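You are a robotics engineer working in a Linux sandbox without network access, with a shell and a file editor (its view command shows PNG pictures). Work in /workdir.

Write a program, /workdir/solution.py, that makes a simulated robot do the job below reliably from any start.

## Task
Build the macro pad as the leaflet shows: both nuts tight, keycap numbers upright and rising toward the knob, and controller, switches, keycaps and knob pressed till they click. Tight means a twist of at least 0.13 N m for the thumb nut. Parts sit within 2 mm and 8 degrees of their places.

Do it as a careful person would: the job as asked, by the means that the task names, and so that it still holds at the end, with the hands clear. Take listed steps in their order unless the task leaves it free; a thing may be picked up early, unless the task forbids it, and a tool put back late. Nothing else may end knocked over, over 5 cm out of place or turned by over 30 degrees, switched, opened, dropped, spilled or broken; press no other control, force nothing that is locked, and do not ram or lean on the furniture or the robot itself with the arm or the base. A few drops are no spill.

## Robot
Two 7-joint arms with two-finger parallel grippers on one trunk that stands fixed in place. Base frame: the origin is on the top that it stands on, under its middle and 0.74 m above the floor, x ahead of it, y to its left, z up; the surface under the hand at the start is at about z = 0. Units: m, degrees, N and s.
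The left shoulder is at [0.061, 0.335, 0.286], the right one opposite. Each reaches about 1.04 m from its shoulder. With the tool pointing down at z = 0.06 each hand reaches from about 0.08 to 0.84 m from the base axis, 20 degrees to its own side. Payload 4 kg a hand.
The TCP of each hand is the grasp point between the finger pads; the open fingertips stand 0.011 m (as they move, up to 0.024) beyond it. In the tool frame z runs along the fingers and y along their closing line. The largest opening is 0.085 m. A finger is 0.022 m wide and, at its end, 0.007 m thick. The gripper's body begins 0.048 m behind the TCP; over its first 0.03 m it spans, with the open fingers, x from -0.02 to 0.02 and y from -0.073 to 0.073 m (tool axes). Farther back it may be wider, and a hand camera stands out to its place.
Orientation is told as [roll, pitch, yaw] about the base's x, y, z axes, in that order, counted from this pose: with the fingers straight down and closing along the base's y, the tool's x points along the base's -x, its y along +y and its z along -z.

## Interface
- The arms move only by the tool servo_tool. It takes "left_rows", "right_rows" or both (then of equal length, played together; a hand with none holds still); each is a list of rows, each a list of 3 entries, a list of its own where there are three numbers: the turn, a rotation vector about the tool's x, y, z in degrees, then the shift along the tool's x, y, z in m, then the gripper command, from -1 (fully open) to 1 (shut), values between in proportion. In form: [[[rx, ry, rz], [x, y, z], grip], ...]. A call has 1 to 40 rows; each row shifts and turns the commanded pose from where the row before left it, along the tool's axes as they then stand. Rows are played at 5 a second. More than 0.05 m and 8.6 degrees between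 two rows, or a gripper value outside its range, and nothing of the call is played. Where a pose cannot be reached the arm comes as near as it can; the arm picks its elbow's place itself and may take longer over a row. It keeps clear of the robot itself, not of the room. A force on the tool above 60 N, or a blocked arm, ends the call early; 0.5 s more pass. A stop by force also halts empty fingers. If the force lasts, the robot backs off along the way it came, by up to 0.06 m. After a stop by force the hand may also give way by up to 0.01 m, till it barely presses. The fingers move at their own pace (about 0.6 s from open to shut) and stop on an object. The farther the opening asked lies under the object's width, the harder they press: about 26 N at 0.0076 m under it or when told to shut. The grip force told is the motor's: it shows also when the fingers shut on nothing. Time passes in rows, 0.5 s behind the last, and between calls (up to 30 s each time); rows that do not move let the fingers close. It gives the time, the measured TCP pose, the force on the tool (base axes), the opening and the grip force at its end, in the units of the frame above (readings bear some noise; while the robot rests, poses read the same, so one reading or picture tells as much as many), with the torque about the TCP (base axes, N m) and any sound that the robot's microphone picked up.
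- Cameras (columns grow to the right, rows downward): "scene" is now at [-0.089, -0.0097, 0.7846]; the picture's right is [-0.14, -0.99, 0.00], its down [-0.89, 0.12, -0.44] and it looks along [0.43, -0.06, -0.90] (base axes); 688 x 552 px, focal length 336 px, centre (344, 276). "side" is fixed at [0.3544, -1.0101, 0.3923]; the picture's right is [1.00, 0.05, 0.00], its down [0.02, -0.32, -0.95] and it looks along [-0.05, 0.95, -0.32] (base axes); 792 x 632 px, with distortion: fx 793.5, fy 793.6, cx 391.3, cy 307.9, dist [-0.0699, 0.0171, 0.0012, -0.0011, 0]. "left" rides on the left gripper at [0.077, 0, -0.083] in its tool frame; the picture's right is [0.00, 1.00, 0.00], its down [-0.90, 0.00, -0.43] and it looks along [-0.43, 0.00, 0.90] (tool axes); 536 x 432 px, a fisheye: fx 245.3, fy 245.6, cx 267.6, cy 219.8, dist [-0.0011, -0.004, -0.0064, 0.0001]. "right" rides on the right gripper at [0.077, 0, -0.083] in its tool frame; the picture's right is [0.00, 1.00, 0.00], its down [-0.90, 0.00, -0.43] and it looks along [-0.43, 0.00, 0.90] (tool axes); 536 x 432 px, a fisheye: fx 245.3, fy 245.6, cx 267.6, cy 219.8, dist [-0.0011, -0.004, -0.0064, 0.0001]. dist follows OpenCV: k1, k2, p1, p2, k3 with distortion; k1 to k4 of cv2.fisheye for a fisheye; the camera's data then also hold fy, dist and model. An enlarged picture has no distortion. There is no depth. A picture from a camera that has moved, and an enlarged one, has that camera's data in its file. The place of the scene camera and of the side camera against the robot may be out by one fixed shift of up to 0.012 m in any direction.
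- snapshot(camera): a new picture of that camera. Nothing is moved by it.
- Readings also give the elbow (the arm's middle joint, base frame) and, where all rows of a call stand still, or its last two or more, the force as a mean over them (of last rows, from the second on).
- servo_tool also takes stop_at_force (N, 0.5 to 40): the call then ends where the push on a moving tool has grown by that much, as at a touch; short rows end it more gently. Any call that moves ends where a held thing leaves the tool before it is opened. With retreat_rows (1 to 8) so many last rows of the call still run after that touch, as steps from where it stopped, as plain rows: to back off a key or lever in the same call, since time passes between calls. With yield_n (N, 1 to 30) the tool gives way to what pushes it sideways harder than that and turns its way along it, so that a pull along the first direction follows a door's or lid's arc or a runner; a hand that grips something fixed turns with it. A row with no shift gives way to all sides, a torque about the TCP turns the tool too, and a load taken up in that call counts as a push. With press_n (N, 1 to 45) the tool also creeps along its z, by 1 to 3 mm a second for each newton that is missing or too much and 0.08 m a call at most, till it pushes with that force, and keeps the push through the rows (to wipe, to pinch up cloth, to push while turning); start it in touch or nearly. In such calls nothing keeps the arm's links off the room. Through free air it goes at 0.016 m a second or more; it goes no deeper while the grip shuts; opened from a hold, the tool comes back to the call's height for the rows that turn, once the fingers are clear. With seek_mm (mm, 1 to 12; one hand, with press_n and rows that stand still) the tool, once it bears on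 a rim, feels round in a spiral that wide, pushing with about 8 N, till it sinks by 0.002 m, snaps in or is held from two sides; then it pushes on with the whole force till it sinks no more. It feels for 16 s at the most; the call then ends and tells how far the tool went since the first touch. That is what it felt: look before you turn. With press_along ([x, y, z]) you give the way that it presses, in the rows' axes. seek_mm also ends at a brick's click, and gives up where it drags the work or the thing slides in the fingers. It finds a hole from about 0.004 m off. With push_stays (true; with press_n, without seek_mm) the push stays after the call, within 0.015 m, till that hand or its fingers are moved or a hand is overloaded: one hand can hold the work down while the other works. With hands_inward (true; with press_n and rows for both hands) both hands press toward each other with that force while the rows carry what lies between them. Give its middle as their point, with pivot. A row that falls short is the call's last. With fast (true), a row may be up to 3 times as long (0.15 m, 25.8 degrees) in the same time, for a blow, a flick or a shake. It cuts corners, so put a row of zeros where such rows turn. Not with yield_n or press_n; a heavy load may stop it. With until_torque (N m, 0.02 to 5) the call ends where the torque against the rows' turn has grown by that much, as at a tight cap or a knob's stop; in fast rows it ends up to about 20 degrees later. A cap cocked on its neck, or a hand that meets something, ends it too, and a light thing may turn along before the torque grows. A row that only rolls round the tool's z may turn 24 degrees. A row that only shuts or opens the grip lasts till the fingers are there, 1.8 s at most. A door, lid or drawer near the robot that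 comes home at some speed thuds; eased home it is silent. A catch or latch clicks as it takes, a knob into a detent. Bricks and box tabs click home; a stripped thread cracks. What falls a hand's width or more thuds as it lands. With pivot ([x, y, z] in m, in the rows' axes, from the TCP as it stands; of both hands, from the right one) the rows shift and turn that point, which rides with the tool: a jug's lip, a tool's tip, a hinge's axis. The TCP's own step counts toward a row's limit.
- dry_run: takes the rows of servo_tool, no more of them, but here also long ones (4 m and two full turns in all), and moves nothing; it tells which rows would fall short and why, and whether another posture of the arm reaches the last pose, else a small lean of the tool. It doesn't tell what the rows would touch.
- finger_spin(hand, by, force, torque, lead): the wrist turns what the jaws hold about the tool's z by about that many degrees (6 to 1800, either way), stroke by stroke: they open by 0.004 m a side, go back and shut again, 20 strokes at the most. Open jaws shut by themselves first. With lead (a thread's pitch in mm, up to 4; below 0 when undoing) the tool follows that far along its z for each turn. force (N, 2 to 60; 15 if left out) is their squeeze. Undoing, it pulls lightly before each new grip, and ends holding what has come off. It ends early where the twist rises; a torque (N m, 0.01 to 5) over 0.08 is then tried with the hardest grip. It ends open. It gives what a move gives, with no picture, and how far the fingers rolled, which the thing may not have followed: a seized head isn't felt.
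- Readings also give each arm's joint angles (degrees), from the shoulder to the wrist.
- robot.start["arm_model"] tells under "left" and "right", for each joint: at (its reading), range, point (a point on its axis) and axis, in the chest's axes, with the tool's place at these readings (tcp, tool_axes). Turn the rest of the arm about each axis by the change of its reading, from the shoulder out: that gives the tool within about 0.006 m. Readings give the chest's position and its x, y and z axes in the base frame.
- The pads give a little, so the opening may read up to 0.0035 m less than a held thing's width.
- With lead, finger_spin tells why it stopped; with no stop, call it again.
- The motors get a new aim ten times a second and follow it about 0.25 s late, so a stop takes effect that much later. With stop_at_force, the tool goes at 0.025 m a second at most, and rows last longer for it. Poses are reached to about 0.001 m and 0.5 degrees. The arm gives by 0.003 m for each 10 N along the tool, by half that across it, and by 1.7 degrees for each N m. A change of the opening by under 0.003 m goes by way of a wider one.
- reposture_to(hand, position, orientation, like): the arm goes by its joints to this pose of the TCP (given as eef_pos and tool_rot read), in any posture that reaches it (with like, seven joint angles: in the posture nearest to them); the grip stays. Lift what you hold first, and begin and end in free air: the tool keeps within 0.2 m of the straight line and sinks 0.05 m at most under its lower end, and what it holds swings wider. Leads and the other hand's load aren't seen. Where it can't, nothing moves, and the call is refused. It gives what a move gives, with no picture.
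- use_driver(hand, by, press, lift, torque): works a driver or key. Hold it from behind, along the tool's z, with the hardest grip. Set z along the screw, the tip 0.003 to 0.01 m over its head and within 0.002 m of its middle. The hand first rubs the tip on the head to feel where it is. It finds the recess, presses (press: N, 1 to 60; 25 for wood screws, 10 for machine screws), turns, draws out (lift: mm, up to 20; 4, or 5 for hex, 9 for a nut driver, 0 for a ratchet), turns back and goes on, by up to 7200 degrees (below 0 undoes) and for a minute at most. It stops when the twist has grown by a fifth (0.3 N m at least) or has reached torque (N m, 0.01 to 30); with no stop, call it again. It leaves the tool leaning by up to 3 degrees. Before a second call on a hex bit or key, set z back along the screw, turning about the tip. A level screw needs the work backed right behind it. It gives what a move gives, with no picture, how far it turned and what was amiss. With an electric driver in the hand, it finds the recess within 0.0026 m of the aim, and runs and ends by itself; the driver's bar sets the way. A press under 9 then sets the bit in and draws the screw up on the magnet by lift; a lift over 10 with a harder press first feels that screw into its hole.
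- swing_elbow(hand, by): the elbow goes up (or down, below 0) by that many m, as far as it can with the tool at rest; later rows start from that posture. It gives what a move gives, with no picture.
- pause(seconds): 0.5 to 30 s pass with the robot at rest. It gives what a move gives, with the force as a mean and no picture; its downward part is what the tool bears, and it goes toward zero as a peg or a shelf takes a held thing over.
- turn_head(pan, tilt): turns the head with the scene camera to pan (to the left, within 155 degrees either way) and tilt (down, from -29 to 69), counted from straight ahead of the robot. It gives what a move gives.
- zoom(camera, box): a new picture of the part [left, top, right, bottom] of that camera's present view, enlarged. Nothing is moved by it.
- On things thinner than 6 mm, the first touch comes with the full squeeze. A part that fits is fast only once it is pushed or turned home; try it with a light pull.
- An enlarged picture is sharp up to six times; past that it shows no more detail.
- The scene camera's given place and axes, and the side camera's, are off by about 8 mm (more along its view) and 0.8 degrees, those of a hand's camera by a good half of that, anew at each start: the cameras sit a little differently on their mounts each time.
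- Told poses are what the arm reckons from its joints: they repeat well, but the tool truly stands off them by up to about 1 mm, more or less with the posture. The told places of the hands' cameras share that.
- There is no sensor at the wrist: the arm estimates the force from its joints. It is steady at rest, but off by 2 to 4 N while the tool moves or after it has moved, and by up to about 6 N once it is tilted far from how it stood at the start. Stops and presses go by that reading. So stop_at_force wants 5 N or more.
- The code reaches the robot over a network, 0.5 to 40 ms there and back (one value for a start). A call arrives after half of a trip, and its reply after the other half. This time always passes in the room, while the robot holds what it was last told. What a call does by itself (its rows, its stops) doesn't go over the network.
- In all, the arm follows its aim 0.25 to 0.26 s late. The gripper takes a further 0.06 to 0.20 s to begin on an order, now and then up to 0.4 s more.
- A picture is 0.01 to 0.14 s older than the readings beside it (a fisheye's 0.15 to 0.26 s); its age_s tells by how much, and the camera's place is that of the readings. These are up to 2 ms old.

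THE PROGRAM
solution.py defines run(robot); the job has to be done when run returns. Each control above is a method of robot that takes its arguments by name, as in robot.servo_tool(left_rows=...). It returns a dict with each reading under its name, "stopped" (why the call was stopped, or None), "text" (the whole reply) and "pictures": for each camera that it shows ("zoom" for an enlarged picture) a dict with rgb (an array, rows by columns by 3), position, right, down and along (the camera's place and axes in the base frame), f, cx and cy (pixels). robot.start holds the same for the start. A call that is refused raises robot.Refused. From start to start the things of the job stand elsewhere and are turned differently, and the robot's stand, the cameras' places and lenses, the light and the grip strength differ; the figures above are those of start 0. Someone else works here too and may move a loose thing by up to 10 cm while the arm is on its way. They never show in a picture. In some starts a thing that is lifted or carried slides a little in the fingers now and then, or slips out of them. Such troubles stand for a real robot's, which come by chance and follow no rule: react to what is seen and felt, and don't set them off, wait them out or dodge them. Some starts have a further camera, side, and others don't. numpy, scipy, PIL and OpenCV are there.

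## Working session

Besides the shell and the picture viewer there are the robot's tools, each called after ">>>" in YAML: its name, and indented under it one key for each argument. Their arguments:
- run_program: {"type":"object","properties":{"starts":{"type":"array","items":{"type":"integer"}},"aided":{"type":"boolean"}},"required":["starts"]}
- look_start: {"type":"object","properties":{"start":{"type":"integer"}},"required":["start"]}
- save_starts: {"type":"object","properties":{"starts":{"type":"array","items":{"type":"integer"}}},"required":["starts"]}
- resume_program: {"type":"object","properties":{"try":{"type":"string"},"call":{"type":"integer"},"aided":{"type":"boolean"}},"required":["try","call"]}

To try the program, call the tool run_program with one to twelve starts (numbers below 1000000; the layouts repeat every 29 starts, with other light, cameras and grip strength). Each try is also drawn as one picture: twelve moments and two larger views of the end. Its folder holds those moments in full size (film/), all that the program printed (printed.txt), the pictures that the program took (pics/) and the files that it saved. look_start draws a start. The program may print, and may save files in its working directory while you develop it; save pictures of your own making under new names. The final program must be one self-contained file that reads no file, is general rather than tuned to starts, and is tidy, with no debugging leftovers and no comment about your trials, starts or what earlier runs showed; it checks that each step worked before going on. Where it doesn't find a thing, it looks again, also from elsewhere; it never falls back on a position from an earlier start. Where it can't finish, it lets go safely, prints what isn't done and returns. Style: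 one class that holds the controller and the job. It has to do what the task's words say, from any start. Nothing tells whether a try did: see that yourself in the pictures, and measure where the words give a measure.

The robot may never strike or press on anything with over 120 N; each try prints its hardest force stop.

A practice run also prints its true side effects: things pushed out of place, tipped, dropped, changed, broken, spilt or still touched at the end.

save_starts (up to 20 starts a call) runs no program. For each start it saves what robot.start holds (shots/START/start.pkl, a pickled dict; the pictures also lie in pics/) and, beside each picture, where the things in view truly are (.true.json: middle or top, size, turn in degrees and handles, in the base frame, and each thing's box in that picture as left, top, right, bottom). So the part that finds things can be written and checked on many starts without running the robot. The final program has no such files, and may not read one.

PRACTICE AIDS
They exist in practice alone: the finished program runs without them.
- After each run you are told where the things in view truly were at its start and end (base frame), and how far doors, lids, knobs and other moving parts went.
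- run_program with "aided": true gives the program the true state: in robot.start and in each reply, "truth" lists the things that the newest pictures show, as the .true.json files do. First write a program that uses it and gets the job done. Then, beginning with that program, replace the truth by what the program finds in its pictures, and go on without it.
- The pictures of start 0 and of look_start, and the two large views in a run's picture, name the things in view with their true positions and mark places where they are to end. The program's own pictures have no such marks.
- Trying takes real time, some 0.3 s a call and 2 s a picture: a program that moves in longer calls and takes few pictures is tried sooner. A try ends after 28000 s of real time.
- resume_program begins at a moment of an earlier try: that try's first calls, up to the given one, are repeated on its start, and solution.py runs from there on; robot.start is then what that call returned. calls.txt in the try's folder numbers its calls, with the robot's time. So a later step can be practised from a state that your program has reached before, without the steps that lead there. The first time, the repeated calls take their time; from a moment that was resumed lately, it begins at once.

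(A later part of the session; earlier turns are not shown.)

```bash
cd /workdir; cat src/p6d_job.py; cat dev/hooks.py; cat dev/lib.py; cat dev/t_path.py
```

```text
    # ------------------------------------------------------------ the pad

    def note_fitted(self, part, seat):
        self.fitted.append((part, seat))
        self.update_assembly()

    def update_assembly(self):
        pieces = list(self.kit.base.model.pieces)
        for part, seat in self.fitted:
            pieces += placed(part.model.pieces, seat)
        self.assembly = edge_model(pieces, 0.8)

    def find_pad(self):
        """Finds the base with all that is on it."""
        whole = Record(**{**vars(self.kit.base), "model": self.assembly})
        if self.fitted:
            whole.colours = ("dark", "yellow", "green", "grey")
        found = self.find(whole, None if self.pad is None else self.pad[:3, 3])
        self.pad = fit(self.assembly, levelled(found.pose), [found.view], (3, 3, 0.7, 0.1, 0.1, 2))

    def correct_scene_camera(self):
        """Shifts what the head's camera saw by as much as it is out at the base."""
        seen = [fit(self.assembly, shift(x, y) @ self.pad, self.surveys[:1], (10, 10, 0.01, 0.01, 0.01, 1), (4, 3, 2, 1.3))
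                for x, y in itertools.product(np.arange(-0.024, 0.025, 0.008), repeat=2)]
        seen = max(seen, key=lambda pose: match(self.assembly, pose, self.surveys[:1]))
        self.scene_error = shift(*(self.pad - seen)[:2, 3])
        for view in self.surveys[:7]:
            view.pose = self.scene_error @ view.pose
        self.update_room()
        dev.note("scene error", self.scene_error[:2, 3] / MM)  #dev

    def measure_pad(self, views, cover):
        """Measures the pad anew in views from close by; tells whether it is still where it was."""
        for view in views:
            view.covers = [view.covers[0], cover]
        pose = fit(self.assembly, levelled(self.pad), views, (1.5, 1.5, 0.5, 0.15, 0.15, 0.4), (20, 12, 8, 5, 3, 2, 1.3))
        clear = match(self.assembly, pose, views)
        dev.show("pad", views[0], [(self.assembly, pose)], clear, difference(pose, self.pad)[:3] / MM, dev.pp(pose))  #dev
        if clear > 0.45:
            self.pad = pose
        return clear > 0.45

    # ------------------------------------------------------------ setting parts in

    def height_in_seat(self, part, pose, seat):
        """How high above its seat a part is, given its pose in the pad's frame; None if it is beside it or askew."""
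        own, step = inverse(seat) @ pose, 360 if part.legend else part.likeness
        skew = 0 if part.round else abs((heading(own) + step / 2) % step - step / 2)
        dev.note("off", own[:3, 3] / MM, tilt(own), skew)  #dev
        straight = np.linalg.norm(own[:2, 3]) < 1.8 * MM and max(tilt(own), skew) < (3 if part.long else 8)
        return own[2, 3] if straight else None

    def set_in(self, hand, seat):
        """Carries the held part to its seat and lowers it in as far as it goes lightly; tells whether it went in."""
        load = self.held[hand]
        part, arrived = load.part, False

        def tool_at(height):
            if part.round:
                way.target = seat @ turn("z", heading(inverse(self.pad) @ way.column.bottom @ load.pose))
            return self.pad @ raised(way.target, height) @ inverse(load.pose)

        for _ in range(6):
            way = self.seating(hand, load, seat)
            if way is None:
                break
            dev.note("seating", way.cost, way.height, way.column.gap, np.round(way.column.joints), tilt(way.column.bottom))  #dev
            if not arrived or angle(way.column.top, self.aim[hand]) > 25:
                if arrived:
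                    self.leave(hand)
                arrived = self.enter(way.column)
                if not (arrived and self.measure_held(hand)):
                    break
                if angle(tool_at(0), way.column.bottom) > 3:
                    continue
            planned = tool_at(0)
            views = self.look_at_seat(hand, seat, tool_at(part.entry + (0.014 if part.long else 0.009)))
            if not self.measure_held(hand, views):
                break
            if not self.measure_pad(views, (part.model, self.tool(hand) @ load.pose)):
                self.leave(hand)
                self.find_pad()
                arrived = False
                continue
            if distance(planned, tool_at(0)) > 0.008 or angle(planned, tool_at(0)) > 4:
                continue
            if part.long:
                self.glide(hand, tool_at(part.entry + 0.014))
                self.glide(hand, tool_at(part.entry + 0.006), 0.05)
                if not self.measure_held(hand):
                    break
            self.nudge(hand, tool_at(part.entry + 2.5 * MM))
            self.clicked = False
            stopped = self.glide(hand, tool_at(way.height + min(part.slack[0], 0)), 0.01, stop_at_force=7)
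            dev.note("set in", stopped, (inverse(self.pad @ way.target) @ self.tool(hand) @ load.pose)[:3, 3] / MM, self.reading[f"{hand}_wrist_force"])  #dev
            self.measure_held(hand)
            height = self.height_in_seat(part, inverse(self.pad) @ self.tool(hand) @ load.pose, seat)
            if self.clicked or height is not None and height < part.started:
                return True
            self.glide(hand, raised(self.aim[hand], max(part.entry - (height or 0), 0) + 0.005), 0.04)
            if not self.holds(hand):
                break
        self.leave(hand)
        return False

    def look_at_seat(self, hand, seat, above):
        """Pictures of the held part and its seat together; a long part is held aside to show the studs."""
        load = self.held[hand]
        if not load.part.long:
            self.glide(hand, raised(above, 0.018))
            self.glide(hand, above, stop_at_force=10)
            return [self.look(hand, apply(self.pad @ seat, (0, 0, load.part.entry + 0.005)), 4.5)]
        aside = max((above @ shift(y=side * 0.05) for side in (-1, 1)),
                    key=lambda tool: self.clearance(hand, self.joints(hand), tool, load.width, load))
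        self.glide(hand, raised(aside, 0.025))
        self.glide(hand, aside, 0.08)
        between = (aside[:3, 3] - above[:3, 3]) / 2
        return [self.look(hand, apply(self.pad, (x * MM, y * MM, 0.035)) + between, 2.8) for x, y in STUDS]

    def install(self, part, seat):
        """Fetches a part and fixes it in its seat, starting over whenever a step does not work out."""
        near, self.failed_grasps = None, []
        for _ in range(8):
            found = self.find(part, near, self.pad @ seat)
            near = found.pose[:3, 3]
            direct = tilt(found.pose) < 45 and (found.read or not part.legend)
            plan = direct and self.plan_grasp(part, found, seat)
            direct = bool(plan)
            plan = plan or self.plan_grasp(part, found, None)
            if plan is None:
                raise RuntimeError(f"the {part.name} lies where the fingers cannot get at it")
            if not self.pick_up(part, found, plan):
                continue
            self.visited.append((None, near))
            hand = plan.column.hand
            if direct and (self.set_in(hand, seat) or not self.holds(hand)) and self.fasten(hand, part, seat):
                return
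            if self.holds(hand):
                near = self.put_down(hand)
            else:
                near = self.tool(hand)[:3, 3]
            self.visited = [(name, place) for name, place in self.visited if np.linalg.norm((place - near)[:2]) > 0.03]
        raise RuntimeError(f"the {part.name} would not go into its place")

    # ------------------------------------------------------------ fixing parts

    def see_in_seat(self, hand, part, seat):
        """The pose of a part that is in or on its seat, in the pad's frame; None if it is not there."""
        places = [(x * MM, y * MM, 0) for x, y in STUDS] if part.long else [part.middle]
        views = [self.look(hand, apply(self.pad @ seat, place), 4.5) for place in places]
        if not self.measure_pad(views, (part.model, self.pad @ seat @ shift(z=part.entry / 4))):
            return None
        for view in views:
            view.covers = view.covers[:1]
        headings = np.arange(0, part.likeness, 7.5) if part.round else [0]
        starts = [self.pad @ raised(seat, height) @ turn("z", by)
                  for height in np.arange(0, part.entry, MM) for by in headings]
        pose = search(part.model, starts, views, (0.4, 0.4, 2, 1.5, 1.5, 6), 3)
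        clear = match(part.model, pose, views)
        dev.show("seated", views[-1], [(part.model, pose)], clear, dev.pp(inverse(self.pad @ seat) @ pose))  #dev
        return inverse(self.pad) @ pose if clear > 0.8 * part.clear else None

    def free_roll(self, hand):
        """How far the hand can be rolled back and forth from where it is; the elbow swings along."""
        limits = []
        for way in (-5, 5):
            joints, by = self.joints(hand), 0
            while abs(by) < 300:
                step = np.r_[0, 0, 0, np.radians(way) * self.aim[hand][:3, 2]]
                before, joints = joints, follow(hand, joints, step)
                beyond = np.maximum(JOINT_LOW - joints, joints - JOINT_HIGH) > 0
                beyond[2] = abs(joints[2]) > 50
                gap = self.clearance(hand, joints, self.aim[hand] @ turn("z", by + way), 0.03)
                tighter = gap < self.clearance(hand, before, self.aim[hand] @ turn("z", by), 0.03)
                if (beyond & (np.abs(joints) > np.abs(before))).any() or gap < 0.008 and tighter:
                    break
                by += way
            limits.append(by)
        return limits

    def reach_for(self, hand, tools, opening):
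        """Goes to just above the handiest of some tool poses over the pad, each with a cost; gives its column."""
        options = []
        for other in (hand, HANDS[hand == "left"]):
            columns = [(self.column(other, tool, opening, 0.015), cost) for tool, cost in tools]
            options += [(self.effort(column) + cost + (other != hand), column) for column, cost in columns if column]
        for _, column in sorted(options, key=lambda option: option[0])[:3]:
            self.glide(hand, raised(self.aim[hand], max(column.near[2, 3] - self.aim[hand][2, 3], 0)), 0.08)
            self.opening[column.hand] = opening
            beside = column.hand == hand and np.abs(column.joints - self.joints(hand)).max() < 40
            if not beside:
                self.leave(hand, 0)
            if beside or self.enter(column):
                self.glide(column.hand, column.near, 0.08)
                return column
        raise RuntimeError("neither hand reaches the pad")

    def screw_down(self, hand, seat):
        """Runs the nut down its stud, and on till the hardest grip slips round it; tells whether it is tight.

        The nut looks the same every 22.5 degrees. Each stroke is half of that off a whole number of these,
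        so the next picture shows whether the nut went along.
        """
        nut, width, stuck = self.kit.nut, 17.7 * MM, 0
        pose = inverse(self.pad) @ self.tool(hand) @ self.held[hand].pose if self.holds(hand) else seat
        for _ in range(100):
            back, forth = self.free_roll(hand)
            dev.note("roll", back, forth, self.joints(hand))  #dev
            regrip = not self.holds(hand) or back < -30 and forth < min(turns_left(pose, seat), 100)
            if regrip:
                self.held[hand] = None
                self.set_opening(hand, width + 8 * MM)
                self.roll(hand, back)
                pose, forth = self.see_in_seat(hand, nut, seat), self.free_roll(hand)[1]
                if pose is None:
                    return False
                place = apply(self.pad @ pose, (0, 0, 4.5 * MM + finger_reach(width)))
                self.nudge(hand, upright_tool(place, heading(self.aim[hand])))
                self.set_opening(hand, 0)
                self.held[hand] = Record(part=nut, pose=inverse(self.tool(hand)) @ self.pad @ pose, width=width)
                self.glide(hand, raised(self.aim[hand], -MM))
            by, before = (min(turns_left(pose, seat), forth) - 11.25) // 22.5 * 22.5 + 11.25, pose
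            if by < 30 or self.roll(hand, by, by / 360 * PITCH):
                return False
            pose = self.see_in_seat(hand, nut, seat)
            if pose is None or not self.holds(hand):
                return False
            turned = abs((heading(pose) - heading(before) + 11.25) % 22.5 - 11.25)
            stuck = stuck + (0.5 if regrip else 1) if turned < 4 and before[2, 3] - seat[2, 3] < 1.2 * MM else 0
            dev.note("stroke", by, (pose[2, 3] - seat[2, 3]) / MM, turned, self.width(hand) / MM, self.reading[f"{hand}_wrist_force"], heading(self.pad))  #dev
            if stuck >= 2:
                return True
        return False

    def press(self, hand, part, seat, hard):
        """Presses on a part with the shut fingers, till it clicks if it is one that does; tells with which hand."""
        top, tips, tools = apply(self.pad @ seat, part.top), fingers_shape(0).points, []
        for by, lean in itertools.product(range(0, 360, 30), (0, 15, -15, 30, 45)):
            tool = upright_tool((0, 0, 0), heading(self.pad) + by, lean)
            tool = shift(*(top - apply(tool, (-7.4 * MM * np.sign(lean), 0, finger_reach(0))))) @ tool
            gap = gaps(self.assembly, apply(inverse(self.pad) @ tool, tips[tips[:, 2] > 0])).min()
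            tools.append((raised(tool, part.slack[1] + 2 * MM), 0.02 * abs(lean) + 0.3 * max(2 - gap / MM, 0)))
        column = self.reach_for(hand, tools, 0)
        self.nudge(column.hand, column.bottom)
        for force in ((18, 30) if hard else (18,)) if part.clicks else (8,):
            depth = part.slack[1] + 2 * MM + force * ARM_GIVE
            self.glide(column.hand, raised(column.bottom, -depth), 0.015, stop_at_force=force + 8)
            dev.note("press", force, (self.tool(column.hand)[2, 3] - column.bottom[2, 3] + part.slack[1]) / MM + 2, self.reading[f"{column.hand}_wrist_force"])  #dev
            if self.clicked:
                break
        self.glide(column.hand, column.near, 0.08)
        return column.hand

    def fasten(self, hand, part, seat):
        """Fixes a part that has been set, or has fallen, into its seat; tells whether it then sits as it should."""
        nut, in_seat = part is self.kit.nut, self.holds(hand)
        for attempt in range(5):
            if nut and in_seat and attempt:
                place = apply(self.pad @ seat, (0, 0, 0.034))
                hand = self.reach_for(hand, [(upright_tool(place, by), 0) for by in range(0, 360, 30)], 0.026).hand
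            fixed = in_seat and (not nut or self.screw_down(hand, seat))
            self.let_go(hand)
            if in_seat and not nut and not self.clicked and (part.clicks or attempt):
                hand = self.press(hand, part, seat, attempt > 0)
            if part.clicks and self.clicked:
                self.leave(hand, 0.015)
                self.note_fitted(part, seat)
                return True
            if in_seat:
                self.glide(hand, raised(self.aim[hand], 0.025), 0.08)
            else:
                self.leave(hand, 0)
                hand = self.hover(apply(self.pad, seat[:3, 3]), 0.17, [hand, HANDS[hand == "left"]]) or hand
            self.set_opening(hand, 0.05)
            pose = self.see_in_seat(hand, part, seat)
            height = None if pose is None else self.height_in_seat(part, pose, seat)
            in_seat = height is not None and height < part.entry - (not part.clicks) * 2 * MM
            if not in_seat or fixed and height < 1.3 * MM and (attempt > 1 or not part.clicks):
                break
        self.leave(hand, 0)
        if in_seat and fixed and height < 1.3 * MM:
            self.note_fitted(part, seat @ turn("z", part.round * heading(pose)))
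            return True
        return False

    # ------------------------------------------------------------ the job

    def steps(self):
        kit = self.kit
        parts = [kit.board, kit.plate, kit.nut, kit.controller, kit.switch, *kit.caps, kit.knob]
        return [(part, seat) for part in parts for seat in part.seats]

    def build(self):
        if self.pad is None:
            for hand in HANDS:
                self.park(hand)
                self.calibrate(hand)
            self.survey()
            self.update_assembly()
            self.find_pad()
            self.correct_scene_camera()
        for part, seat in self.steps()[len(self.fitted):]:
            dev.checkpoint(self, part)  #dev
            self.install(part, seat)
        dev.checkpoint(self, None)  #dev

    def withdraw(self):
        """Lays down whatever is still held and takes both hands away from the table."""
        for hand in HANDS:
            if self.holds(hand):
                self.leave(hand)
                self.put_down(hand)
            self.leave(hand, 0)
            self.park(hand)

    def run(self):
        for work in (self.build, self.withdraw):
            try:
                work()
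            except (RuntimeError, self.robot.Refused) as trouble:
                print(f"Cannot go on: {trouble}.")
        left = [part.name for part, _ in self.steps()[len(self.fitted):]]
        print(f"Not fitted: {', '.join(left)}." if left else "The macro pad is built.")


def run(robot):
    dev.prepare(robot)  #dev
    builder = MacroPadBuilder(robot)
    dev.restore(builder)  #dev
    builder.run()
# development hooks (exec'd into the dev solution's namespace)
import pickle,os,sys,time,json
class Dev:
    n=0; calls=0; log=None; t=0; cfg={}
    def fmt(s,a):
        if isinstance(a,(float,np.floating)): return f"{a:.3f}"
        if isinstance(a,np.ndarray): return '['+' '.join(f"{x:.2f}" if abs(x)<1e4 and x!=int(x) else f"{x:.0f}" for x in a.ravel())+']'
        if isinstance(a,(tuple,list)): return '('+' '.join(s.fmt(x) for x in a)+')'
        return str(a).split(' hand): the force on the tool changed')[0]
    def note(s,*a):
        if s.log is None: s.log=open('log.txt','w',buffering=1); s.t0=time.time()
        print(f"c{s.calls} t{s.t:.0f} r{time.time()-s.t0:.0f}",*map(s.fmt,a),file=s.log)
    def pp(s,T): return f"[{T[0,3]*1000:.1f} {T[1,3]*1000:.1f} {T[2,3]*1000:.1f}] yaw {heading(T):.1f} tilt {tilt(T):.1f}"
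    def called(s,b,control,args,reply):
        s.calls+=1; s.t=reply.get('t',s.t)
        txt=reply.get('text','')
        if control not in('zoom','snapshot'):
            extra=[l for l in txt.split('\n') if l.strip() and not l.startswith(('t:','left_','right_','chest','head pan','stopped','left joints allow','right joints allow'))]
            extra=[l for l in extra if not l.startswith('stops so far')]
            if extra: s.note('TEXT',control,extra)
        if reply.get('stopped') and 'stop_at_force' not in args: s.note('STOP',control,reply['stopped'][:110],[(b.tool(h)[:3,3],b.joints(h)) for h in HANDS])
    def show(s,name,view,items,*a):
        s.n+=1; name=f"{s.calls:03d}_{name.replace(' ','')}"; s.note(name,*a); os.makedirs('dbg',exist_ok=True)
        im=np.clip(view.rgb[:,:,::-1]*1.35,0,255).astype(np.uint8).copy()
        for model,pose in items:
            idx,px,n=visible_edges(model,pose,view,900)
            if not len(idx): continue
            o,c=nearest_edges(view,px,n,1.5); w=c*np.exp(-0.5*(o/1.5)**2)
            for p,k in zip(px,w): cv2.circle(im,(int(round(p[0]*8)),int(round(p[1]*8))),6,(255,255,0) if k>0.4 else (255,0,255),-1,cv2.LINE_AA,3)
        cv2.imwrite(f'dbg/{name}.jpg',im)
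        pickle.dump(dict(png=cv2.imencode('.jpg',view.rgb,[1,97])[1],pose=view.pose,f=view.f,centre=view.centre,poses=[p for _,p in items],covers=[p for _,p in view.covers],width=s.b.reading['left_width'],width_r=s.b.reading['right_width']),open(f'dbg/{name}.pkl','wb'))
    def peek(s,b,hand,name,point):
        if s.cfg.get('peek'): s.show(name,b.look(hand,point,5),[])
    def state(s,b):
        d={k:v for k,v in vars(b).items() if k not in('robot','reading','kit','assembly','room','fitted')}
        d['fitted']=[(p.name,seat) for p,seat in b.fitted]
        d['surveys']=[Record(rgb=v.rgb,pose=v.pose,f=v.f,centre=v.centre) for v in b.surveys[:7]]
        return d
    def checkpoint(s,b,part):
        s.note('=====',len(b.fitted),part and part.name)
        if s.cfg.get('save',True): pickle.dump(s.state(b),open(f'state_{s.calls}.pkl','wb'))
        if len(b.fitted)>=s.cfg.get('until',99): raise RuntimeError('until')
    def prepare(s,robot):
        if robot.start['t']>0: robot.start['pictures']=dict(left=None,right=None)
    def restore(s,b):
        s.b=b; s.cfg=json.load(open('/workdir/dev/cfg.json'))
        if b.robot.start['t']>0:
            d=pickle.load(open(s.cfg['state'],'rb')); s.calls=int(s.cfg['state'].split('_')[-1][:-4])
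            parts={p.name:p for p,_ in b.steps()}
            d['fitted']=[(parts[n],seat) for n,seat in d['fitted']]
            d['surveys']=[add_tints(make_view(dict(rgb=v.rgb,f=v.f,cx=v.centre[0]+.5,cy=v.centre[1]+.5),v.pose)) for v in d['surveys']]
            vars(b).update(d); b.update_room(); b.update_assembly()
            if 'exp' in s.cfg:
                b.aim={h:b.tool(h) for h in HANDS}; b.opening={h:b.width(h) for h in HANDS}; s.calls=s.cfg.get('call',s.calls)
                b.build=lambda: globals()['exp%d'%s.cfg['exp']](b)
dev=Dev()
if os.path.exists('/workdir/dev/exp.py'): exec(open('/workdir/dev/exp.py').read())
import sys,glob,pickle
sys.path.insert(0,'/workdir')
from mont import mont
for _f in sorted(glob.glob('/workdir/src/p[0-5]*.py')): exec(compile(open(_f).read(),_f,'exec'))
np.set_printoptions(precision=3,suppress=True,linewidth=170)
def draw(view,items,scale=1,gain=1.3,crop=None):
    im=np.clip(view.rgb[:,:,::-1]*float(gain),0,255).astype(np.uint8)
    im=cv2.resize(im,None,fx=scale,fy=scale,interpolation=cv2.INTER_CUBIC)
    for model,pose in items:
        idx,px,n=visible_edges(model,pose,view,3000)
        if not len(idx): continue
        o,c=nearest_edges(view,px,n,1.5); w=c*np.exp(-0.5*(o/1.5)**2)
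        for p,k in zip(px,w):
            q=(p+0.5)*scale-0.5
            cv2.circle(im,(int(round(q[0]*8)),int(round(q[1]*8))),6,(255,255,0) if k>0.4 else (255,0,255),-1,cv2.LINE_AA,3)
    if crop is not None:
        c=((project(view,items[0][1][:3,3]))*scale).astype(int); c=np.clip(c,crop//2,np.array(im.shape[1::-1])-crop//2)
        im=im[c[1]-crop//2:c[1]+crop//2,c[0]-crop//2:c[0]+crop//2]
    return im
def pp(T): return f"[{T[0,3]*1000:.2f} {T[1,3]*1000:.2f} {T[2,3]*1000:.2f}] yaw {heading(T):.2f} tilt {tilt(T):.2f}"
def bundle(build,dims,free,pose,pics,cams,fitcam=False,reaches=(12,8,5,3,2,1.5,1.2),vs=(0.3,0.03),lee=(50,50,50,50,50,50),dsig=1.0,covers=None):
    """joint fit: pose, dims, camera offsets (cams[hand] 4x4 in camera frame), per-view wobble"""
    views=[make_view(p) for p in pics]; told=[v.pose.copy() for v in views]
    if covers:
        for v,p in zip(views,pics): v.covers=covers(p)
    hands=['left','right']; nv=len(views); nd=len(free); N=6+nd+12+6*nv
    wob=np.zeros((nv,6)); d0=dict(dims); dims=dict(dims); pose0=pose.copy()
    for reach in reaches:
        for it in range(4):
            m=build(dims); dm=[]
            for k in free:
                for eps in (1e-4,-1e-4):
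                    m2=build({**dims,k:dims[k]+eps})
                    if m2.points.shape==m.points.shape: break
                dm.append((m2.points-m.points)/eps)
            H=np.zeros((N,N)); g=np.zeros(N)
            pr=np.r_[np.array(lee[:3])*MM,np.radians(lee[3:]),[dsig]*nd,([5e-3]*3+[0.01]*3 if fitcam else [1e-8]*6)*2,([vs[0]*MM]*3+[np.radians(vs[1])]*3)*nv]**-2.0
            cur=np.r_[difference(pose,pose0),[dims[k]-d0[k] for k in free],difference(cams['left'],np.eye(4)),difference(cams['right'],np.eye(4)),wob.ravel()]
            if not fitcam: cur[6+nd:18+nd]=0
            H+=np.diag(pr); g-=pr*cur; sc=[]
            for i,(v,p) in enumerate(zip(views,pics)):
                v.pose=moved(told[i]@cams[p['hand']],wob[i])
                idx,_,_=visible_edges(m,pose,v)
                o,w,J,P=edge_terms(m,pose,v,reach); sc.append(w.mean()); w=w/(4*reach**2)
                A=np.zeros((len(o),N)); A[:,:6]=J
                for j in range(nd): A[:,6+j]=np.sum(J[:,:3]*(dm[j][idx]@pose[:3,:3].T),1)
                Jc=-np.c_[J[:,:3],np.cross(P-v.pose[:3,3],J[:,:3])]
                A[:,18+nd+6*i:24+nd+6*i]=Jc
                R=told[i][:3,:3]; k=6+nd+6*hands.index(p['hand'])
                A[:,k:k+3]=Jc[:,:3]@R; A[:,k+3:k+6]=Jc[:,3:]@R
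                H+=A.T@(A*w[:,None]); g+=A.T@(o*w)
            x=np.linalg.solve(H,g); pose=moved(pose,x[:6])
            for j,k in enumerate(free): dims[k]+=x[6+j]
            for j,h in enumerate(hands):
                if fitcam and any(p['hand']==h for p in pics): cams[h]=moved(cams[h],x[6+nd+6*j:12+nd+6*j])
            wob+=x[18+nd:].reshape(nv,6)
    sd=np.sqrt(np.diag(np.linalg.inv(H)))
    print('pose',pp(pose),'scores',np.array(sc))
    print('  '.join(f"{k}={dims[k]:.2f}({sd[6+j]:.2f})" for j,k in enumerate(free)))
    if fitcam:
        for h in hands: d=difference(cams[h],np.eye(4)); print(h,d[:3]*1000,np.degrees(d[3:]))
    print('wobble mm',np.abs(wob[:,:3]).max(0)*1000)
    return pose,dims,views,build(dims)
def load_dbg(path):
    d=pickle.load(open(path,'rb')); rgb=cv2.imdecode(d['png'],1)
    v=make_view(dict(rgb=rgb,f=d['f'],cx=d['centre'][0]+.5,cy=d['centre'][1]+.5),d['pose']); return v,d
def bundle2(build,dims,free,pose,views,reaches=(8,5,3,2,1.5,1.2),vs=(0.4,0.03),lee=(5,5,0.5,.01,.01,20),dsig=1.0,quiet=False):
    told=[getattr(v,'told',v.pose).copy() for v in views]
    for v,t in zip(views,told): v.told=t
    nv=len(views); nd=len(free); N=6+nd+6*nv; wob=np.zeros((nv,6)); d0=dict(dims); dims=dict(dims); pose0=pose.copy()
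    for reach in reaches:
        for it in range(4):
            m=build(dims); dm=[]
            for k in free:
                for eps in (1e-4,-1e-4):
                    m2=build({**dims,k:dims[k]+eps})
                    if m2.points.shape==m.points.shape: break
                dm.append((m2.points-m.points)/eps)
            pr=np.r_[np.array(lee[:3])*MM,np.radians(lee[3:]),[dsig]*nd,([vs[0]*MM]*3+[np.radians(vs[1])]*3)*nv]**-2.0
            cur=np.r_[difference(pose,pose0),[dims[k]-d0[k] for k in free],wob.ravel()]
            H=np.diag(pr); g=-pr*cur; sc=[]
            for i,v in enumerate(views):
                v.pose=moved(told[i],wob[i]); idx,_,_=visible_edges(m,pose,v)
                o,w,J,P=edge_terms(m,pose,v,reach)[:4]; sc.append(w.mean()); w=w/(4*reach**2)
                A=np.zeros((len(o),N)); A[:,:6]=J
                for j in range(nd): A[:,6+j]=np.sum(J[:,:3]*(dm[j][idx]@pose[:3,:3].T),1)
                A[:,6+nd+6*i:12+nd+6*i]=-np.c_[J[:,:3],np.cross(P-v.pose[:3,3],J[:,:3])]
                H+=A.T@(A*w[:,None]); g+=A.T@(o*w)
            x=np.linalg.solve(H,g); pose=moved(pose,x[:6])
            for j,k in enumerate(free): dims[k]+=x[6+j]
            wob+=x[6+nd:].reshape(nv,6)
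    sd=np.sqrt(np.diag(np.linalg.inv(H)))
    if not quiet:
        print('pose',pp(pose),'scores',np.array(sc).round(2))
        print('  '.join(f"{k}={dims[k]:.2f}({sd[6+j]:.2f})" for j,k in enumerate(free)),'wobble mm',np.abs(wob[:,:3]).max(0)*1000)
    return pose,dims,build(dims),np.mean(sc)
import sys,pickle,glob
sys.path.insert(0,'/workdir')
exec(open('/workdir/solution.py').read())
np.set_printoptions(precision=3,suppress=True,linewidth=170)
d=pickle.load(open('runs/016_start2/state_828.pkl','rb'))
b=MacroPadBuilder.__new__(MacroPadBuilder); vars(b).update(d); b.update_room()
b.reading={'left_width':0.05}; hand='left'
start=PARKED.copy(); joints=np.array([67,64,0,37,0,79,90.])
chance = np.random.default_rng(0)
detours = [None] + [np.clip((start + joints) / 2 + [0, -10, 0, 0, 0, 5, 0] + chance.normal(size=7)* [30, 15, 8, 20, 10, 15, 60] * (0.2 + i / 150), JOINT_LOW, JOINT_HIGH) for i in range(300)]
n=0
for via in detours:
    legs=[start,joints] if via is None else [start,via,joints]
    if all(b.path_is_clear(hand,*l) for l in zip(legs,legs[1:])):
        print(via); n+=1
        for a,c in zip(legs,legs[1:]):
            for q in np.linspace(a,c,6): print('   ',q.round(),skeleton(hand,q)[2][:3,3],b.clearance(hand,q,skeleton(hand,q)[2],0.05))
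        if n==2: break
q=np.array([16.5,23,3.4,39.8,-1.5,81.2,63.4]); print(skeleton(hand,q)[2][:3,3],b.clearance(hand,q,skeleton(hand,q)[2],0.05))
for q in np.linspace(start,joints,9): print('   ',q.round(),skeleton(hand,q)[2][:3,3],b.clearance(hand,q,skeleton(hand,q)[2],0.05))
```

```bash
cd /workdir; ls runs; grep -v -E "refused|via|_pad " runs/019_start2/log.txt | tail -90 | cut -c1-210; ls runs/019_start2/dbg | grep jpg | tr '\n' ' '
```

```text
002_start0
003_start2
004_start2
005_start0
005_start19
005_start4
006_start0
006_start17
006_start2
006_start9
007_start2
008_start2
008_start4
009_start2
010_start2
011_start2
012_start2
013_start2
013_start4
014_start2
015_start2
016_start2
017_start2
018_start2
019_start2
020_start2
021_start2
c839 t1137 r532 839_close 0.337 [325.3 -301.0 3.0] yaw 22.5 tilt 176.0
c844 t1142 r540 844_keycapF1 0.768 0.499 0.544 [325.6 -301.5 8.3] yaw 22.0 tilt 169.9
c844 t1142 r540 rivals (0.499 -0.028 -0.049 -0.049 -0.048 -0.024)
c844 t1142 r540 grasp right (90 22.449 0) 0.000 0.477 3.984 4.716 0.019 [39 21 41 136 -27 31 47]
c848 t1150 r548 848_close 0.399 [326.3 -301.4 2.7] yaw 23.9 tilt 170.2
c852 t1155 r552 down stopped in row 6 (right [0.40 -0.11 4.18] (1.000 0.900 0.700)
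c853 t1156 r553 shut 0.018 28.600 (0.400 1.000 3.200)
c857 t1159 r560 857_held 0.661 [-3.31 -1.36 3.75] [-11.42 -38.67 -2.23] 0.018
c857 t1159 r561 no path [36 19 38 137 -24 30 46] [63 57 -0 64 15 92 23]
c857 t1159 r562 no path [36 19 38 137 -24 30 46] [62 55 -0 69 16 89 23]
c857 t1159 r563 no path [36 19 38 137 -24 30 46] [64 60 -0 59 15 95 23]
c857 t1159 r564 no path [36 19 38 137 -24 30 46] [61 53 -0 74 16 86 22]
c857 t1159 r564 no path [36 19 38 137 -24 30 46] [65 62 -0 52 15 98 23]
c857 t1159 r565 no path [36 19 38 137 -24 30 46] [66 65 -0 45 14 102 23]
c857 t1159 r566 no path [36 19 38 137 -24 30 46] [66 69 -0 37 14 107 24]
c857 t1159 r567 no path [36 19 38 137 -24 30 46] [35 51 -0 78 -34 71 -48]
c857 t1159 r568 no path [36 19 38 137 -24 30 46] [44 63 -0 51 -24 93 -40]
c857 t1159 r569 no path [36 19 38 137 -24 30 46] [77 67 -0 42 24 98 41]
c857 t1159 r570 no path [36 19 38 137 -24 30 46] [76 51 -0 78 8 86 11]
c857 t1159 r571 no path [36 19 38 137 -24 30 46] [52 52 -0 76 22 82 30]
c869 t1186 r611 869_keycapF1 0.632 0.497 0.521 [448.5 -85.3 -2.1] yaw 31.3 tilt 2.5
c869 t1186 r611 rivals (0.497 -0.021 -0.044 -0.044 -0.044 -0.021)
c869 t1186 r611 legend 0.473 [448.5 -85.3 -2.1] yaw 31.3 tilt 2.5
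c869 t1186 r612 grasp right (90 31.368 2) 0.000 0.635 0.015 0.855 0.008 [32 33 -0 104 0 41 -1]
c873 t1192 r618 873_close 0.601 [448.2 -85.0 -1.5] yaw 31.0 tilt 3.2
c875 t1195 r620 down None [0.08 -0.15 0.36] (1.200 0.300 -0.100)
c876 t1196 r622 shut 0.018 28.500 (1.200 0.200 0.100)
c880 t1199 r628 880_held 0.691 [0.32 -0.42 -0.78] [-4.16 0.37 -0.05] 0.018
c880 t1199 r628 seating 0.302 0.002 0.025 [62 28 -0 115 3 35 -152] 177.139
c883 t1208 r646 883_held 0.736 [-1.33 0.40 -0.18] [-2.48 -0.01 0.61] 0.018
c887 t1211 r651 887_held 0.749 [0.02 0.02 0.06] [-0.25 0.12 -0.10] 0.018
c890 t1214 r657 set in None [-0.42 0.29 1.90] (1.600 0.000 -0.300)
c892 t1215 r661 892_held 0.721 [0.09 0.09 0.29] [0.01 -0.14 0.09] 0.018
c892 t1215 r661 off [-0.24 0.22 1.60] 0.402 0.124
c899 t1222 r672 TEXT servo_tool (heard: snap)
c899 t1222 r672 press 18 -0.299 (0.200 -2.400 11.300)
c901 t1224 r674 ===== 12 keycap F2
c905 t1228 r681 905_keycapF2 0.604 0.476 0.573 [384.9 -303.2 -1.1] yaw 6.5 tilt 0.8
c905 t1228 r681 rivals (-0.089 0.476 -0.006 -0.129 -0.129 -0.126)
c905 t1228 r681 legend 0.586 [384.9 -303.2 -1.1] yaw 6.5 tilt 0.8
c905 t1228 r681 grasp right (90 186.535 -1) -0.002 0.660 0.184 0.785 0.019 [31 25 35 127 -26 34 -151]
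c909 t1234 r689 909_close 0.564 [385.6 -304.6 -0.3] yaw 6.1 tilt 0.8
c911 t1237 r692 down None [-0.28 0.00 -0.09] (2.300 0.100 0.000)
c912 t1238 r693 shut 0.017 28.900 (2.400 0.100 0.500)
c916 t1241 r700 916_held 0.641 [0.64 0.44 0.39] [2.90 4.02 0.80] 0.017
c916 t1241 r700 seating 0.350 0.002 0.023 [63 29 -0 112 7 41 25] 174.863
c919 t1252 r719 919_held 0.648 [0.79 -0.54 -0.30] [-1.22 0.41 -1.11] 0.017
c923 t1255 r725 923_held 0.681 [-0.20 -0.31 -0.07] [1.30 -0.04 1.10] 0.017
c928 t1259 r733 set in None [0.22 -0.16 1.57] (2.100 -0.500 1.000)
c930 t1260 r738 930_held 0.682 [-3.58 0.24 3.23] [-2.13 53.43 2.57] 0.017
c930 t1260 r738 off [4.03 0.28 -1.27] 53.833 1.755
c933 t1264 r746 no path [61 29 -2 113 9 41 24] [63 57 -0 64 15 92 23]
c933 t1264 r747 no path [61 29 -2 113 9 41 24] [62 55 -0 69 16 89 23]
c933 t1264 r747 no path [61 29 -2 113 9 41 24] [64 60 -0 58 15 95 23]
c933 t1264 r748 no path [61 29 -2 113 9 41 24] [62 53 -0 74 16 86 22]
c933 t1264 r749 no path [61 29 -2 113 9 41 24] [65 62 -0 52 15 99 23]
c933 t1264 r750 no path [61 29 -2 113 9 41 24] [66 65 -0 45 14 103 23]
c933 t1264 r750 no path [61 29 -2 113 9 41 24] [66 69 -0 37 14 107 24]
c933 t1264 r751 no path [61 29 -2 113 9 41 24] [35 51 -0 78 -34 71 -48]
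c933 t1264 r752 no path [61 29 -2 113 9 41 24] [77 63 -0 50 24 94 39]
c933 t1264 r753 no path [61 29 -2 113 9 41 24] [77 67 -0 42 24 99 41]
c933 t1264 r753 no path [61 29 -2 113 9 41 24] [76 51 -0 77 8 86 11]
c933 t1264 r754 no path [61 29 -2 113 9 41 24] [52 52 -0 76 22 82 30]
c945 t1287 r783 945_keycapF2 0.722 0.346 0.455 [444.2 -75.8 8.5] yaw 29.3 tilt 176.7
c945 t1287 r783 rivals (-0.104 0.346 -0.136 -0.188 -0.188 -0.187)
c945 t1287 r783 grasp right (0 119.306 0) 0.000 0.480 3.641 4.276 0.007 [34 35 -0 100 0 45 86]
c949 t1294 r791 949_close 0.287 [444.4 -77.5 3.4] yaw 29.0 tilt 176.4
c954 t1297 r797 954_keycapF2 0.613 0.424 0.492 [444.6 -77.4 -1.5] yaw 28.9 tilt 2.1
c954 t1297 r797 rivals (-0.087 0.424 -0.081 -0.153 -0.153 -0.152)
c954 t1297 r797 legend 0.593 [444.6 -77.4 -1.5] yaw -61.1 tilt 2.1
c954 t1297 r797 grasp right (90 118.894 2) -0.002 0.633 0.162 0.801 0.006 [31 34 -0 101 -3 45 90]
c958 t1301 r802 958_close 0.542 [444.3 -76.8 1.2] yaw -60.8 tilt 1.8
c960 t1304 r804 down None [0.21 -0.01 0.14] (2.300 0.300 -1.300)
c961 t1305 r806 shut 0.017 28.900 (2.700 0.500 -1.100)
c965 t1308 r811 965_held 0.675 [-0.58 -0.13 1.42] [3.70 1.19 -0.02] 0.017
c965 t1308 r811 seating 0.120 0.002 0.026 [62 27 -0 116 5 37 27] 176.800
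c968 t1313 r819 968_held 0.689 [-0.27 -0.35 0.87] [-0.36 0.29 -0.47] 0.017
c972 t1316 r824 972_held 0.721 [-0.40 -0.20 -0.15] [-0.26 -0.34 0.16] 0.017
c974 t1318 r828 set in None [0.23 -0.15 1.65] (0.500 0.500 1.500)
c976 t1319 r832 976_held 0.652 [0.23 0.15 0.02] [-1.57 0.22 0.61] 0.017
c976 t1319 r832 off [0.00 0.00 1.63] 1.885 0.577
c983 t1330 r846 TEXT servo_tool (heard: snap)
c983 t1330 r846 press 18 -0.450 (0.500 -1.700 11.300)
c985 t1332 r849 ===== 13 keycap F3
c986 t1340 r858 no path [1 -5 1 50 0 105 90] [76 65 0 31 0 84 74]
c986 t1340 r859 no path [1 -5 1 50 0 105 90] [77 61 0 40 0 79 43]
c986 t1340 r860 no path [1 -5 1 50 0 105 90] [78 59 0 45 0 77 12]
c995 t1345 r871 no path [1 -5 1 50 0 105 90] [76 65 0 31 0 84 74]
c995 t1345 r871 no path [1 -5 1 50 0 105 90] [77 61 0 40 0 79 43]
c995 t1345 r872 no path [1 -5 1 50 0 105 90] [78 59 0 45 0 77 12]
682_switch.jpg 686_close.jpg 694_held.jpg 709_switch.jpg 713_close.jpg 721_held.jpg 725_held.jpg 729_held.jpg 729_pad.jpg 736_held.jpg 747_switch.jpg 751_close.jpg 759_held.jpg 763_held.jpg 767_held.jpg 767_pad.jpg 771_held.jpg 785_switch.jpg 789_close.jpg 800_held.jpg 804_held.jpg 808_held.jpg 808_pad.jpg 815_held.jpg 830_keycapF1.jpg 835_keycapF1.jpg 839_close.jpg 844_keycapF1.jpg 848_close.jpg 857_held.jpg 869_keycapF1.jpg 873_close.jpg 880_held.jpg 883_held.jpg 887_held.jpg 887_pad.jpg 892_held.jpg 905_keycapF2.jpg 909_close.jpg 916_held.jpg 919_held.jpg 923_held.jpg 923_pad.jpg 930_held.jpg 945_keycapF2.jpg 949_close.jpg 954_keycapF2.jpg 958_close.jpg 965_held.jpg 968_held.jpg 972_held.jpg 972_pad.jpg 976_held.jpg 
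```

View /workdir/start0/pics/000_scene.png

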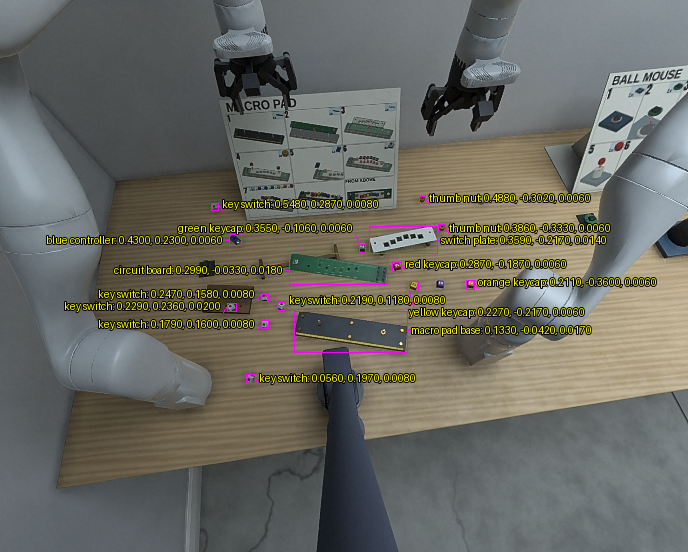

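```bash
cd /workdir; cat mont.py; D=runs/019_start2/dbg; python3 mont.py /tmp/m.png 3 0.9 $D/923_held.jpg $D/930_held.jpg $D/835_keycapF1.jpg $D/839_close.jpg $D/945_keycapF2.jpg $D/954_keycapF2.jpg; ls -la /tmp/m.png
```

```text
import sys,cv2,numpy as np
def mont(files,out,cols=3,scale=1.0,label=True):
    ims=[cv2.imread(f) if isinstance(f,str) else f for f in files]
    if scale!=1: ims=[cv2.resize(i,None,fx=scale,fy=scale,interpolation=cv2.INTER_AREA if scale<1 else cv2.INTER_CUBIC) for i in ims]
    h=max(i.shape[0] for i in ims); w=max(i.shape[1] for i in ims)
    rows=(len(ims)+cols-1)//cols
    M=np.zeros((rows*h,cols*w,3),np.uint8)
    for k,i in enumerate(ims):
        i=i.copy()
        if label and isinstance(files[k],str): cv2.putText(i,files[k].split('/')[-1][:-4],(3,12),0,0.45,(0,255,255),1)
        M[k//cols*h:k//cols*h+i.shape[0],k%cols*w:k%cols*w+i.shape[1]]=i
    cv2.imwrite(out,M)
if __name__=='__main__':
    mont(sys.argv[4:],sys.argv[1],int(sys.argv[2]),float(sys.argv[3]))
-rw-r--r-- 1 agent agent 1335602 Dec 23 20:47 /tmp/m.png
```

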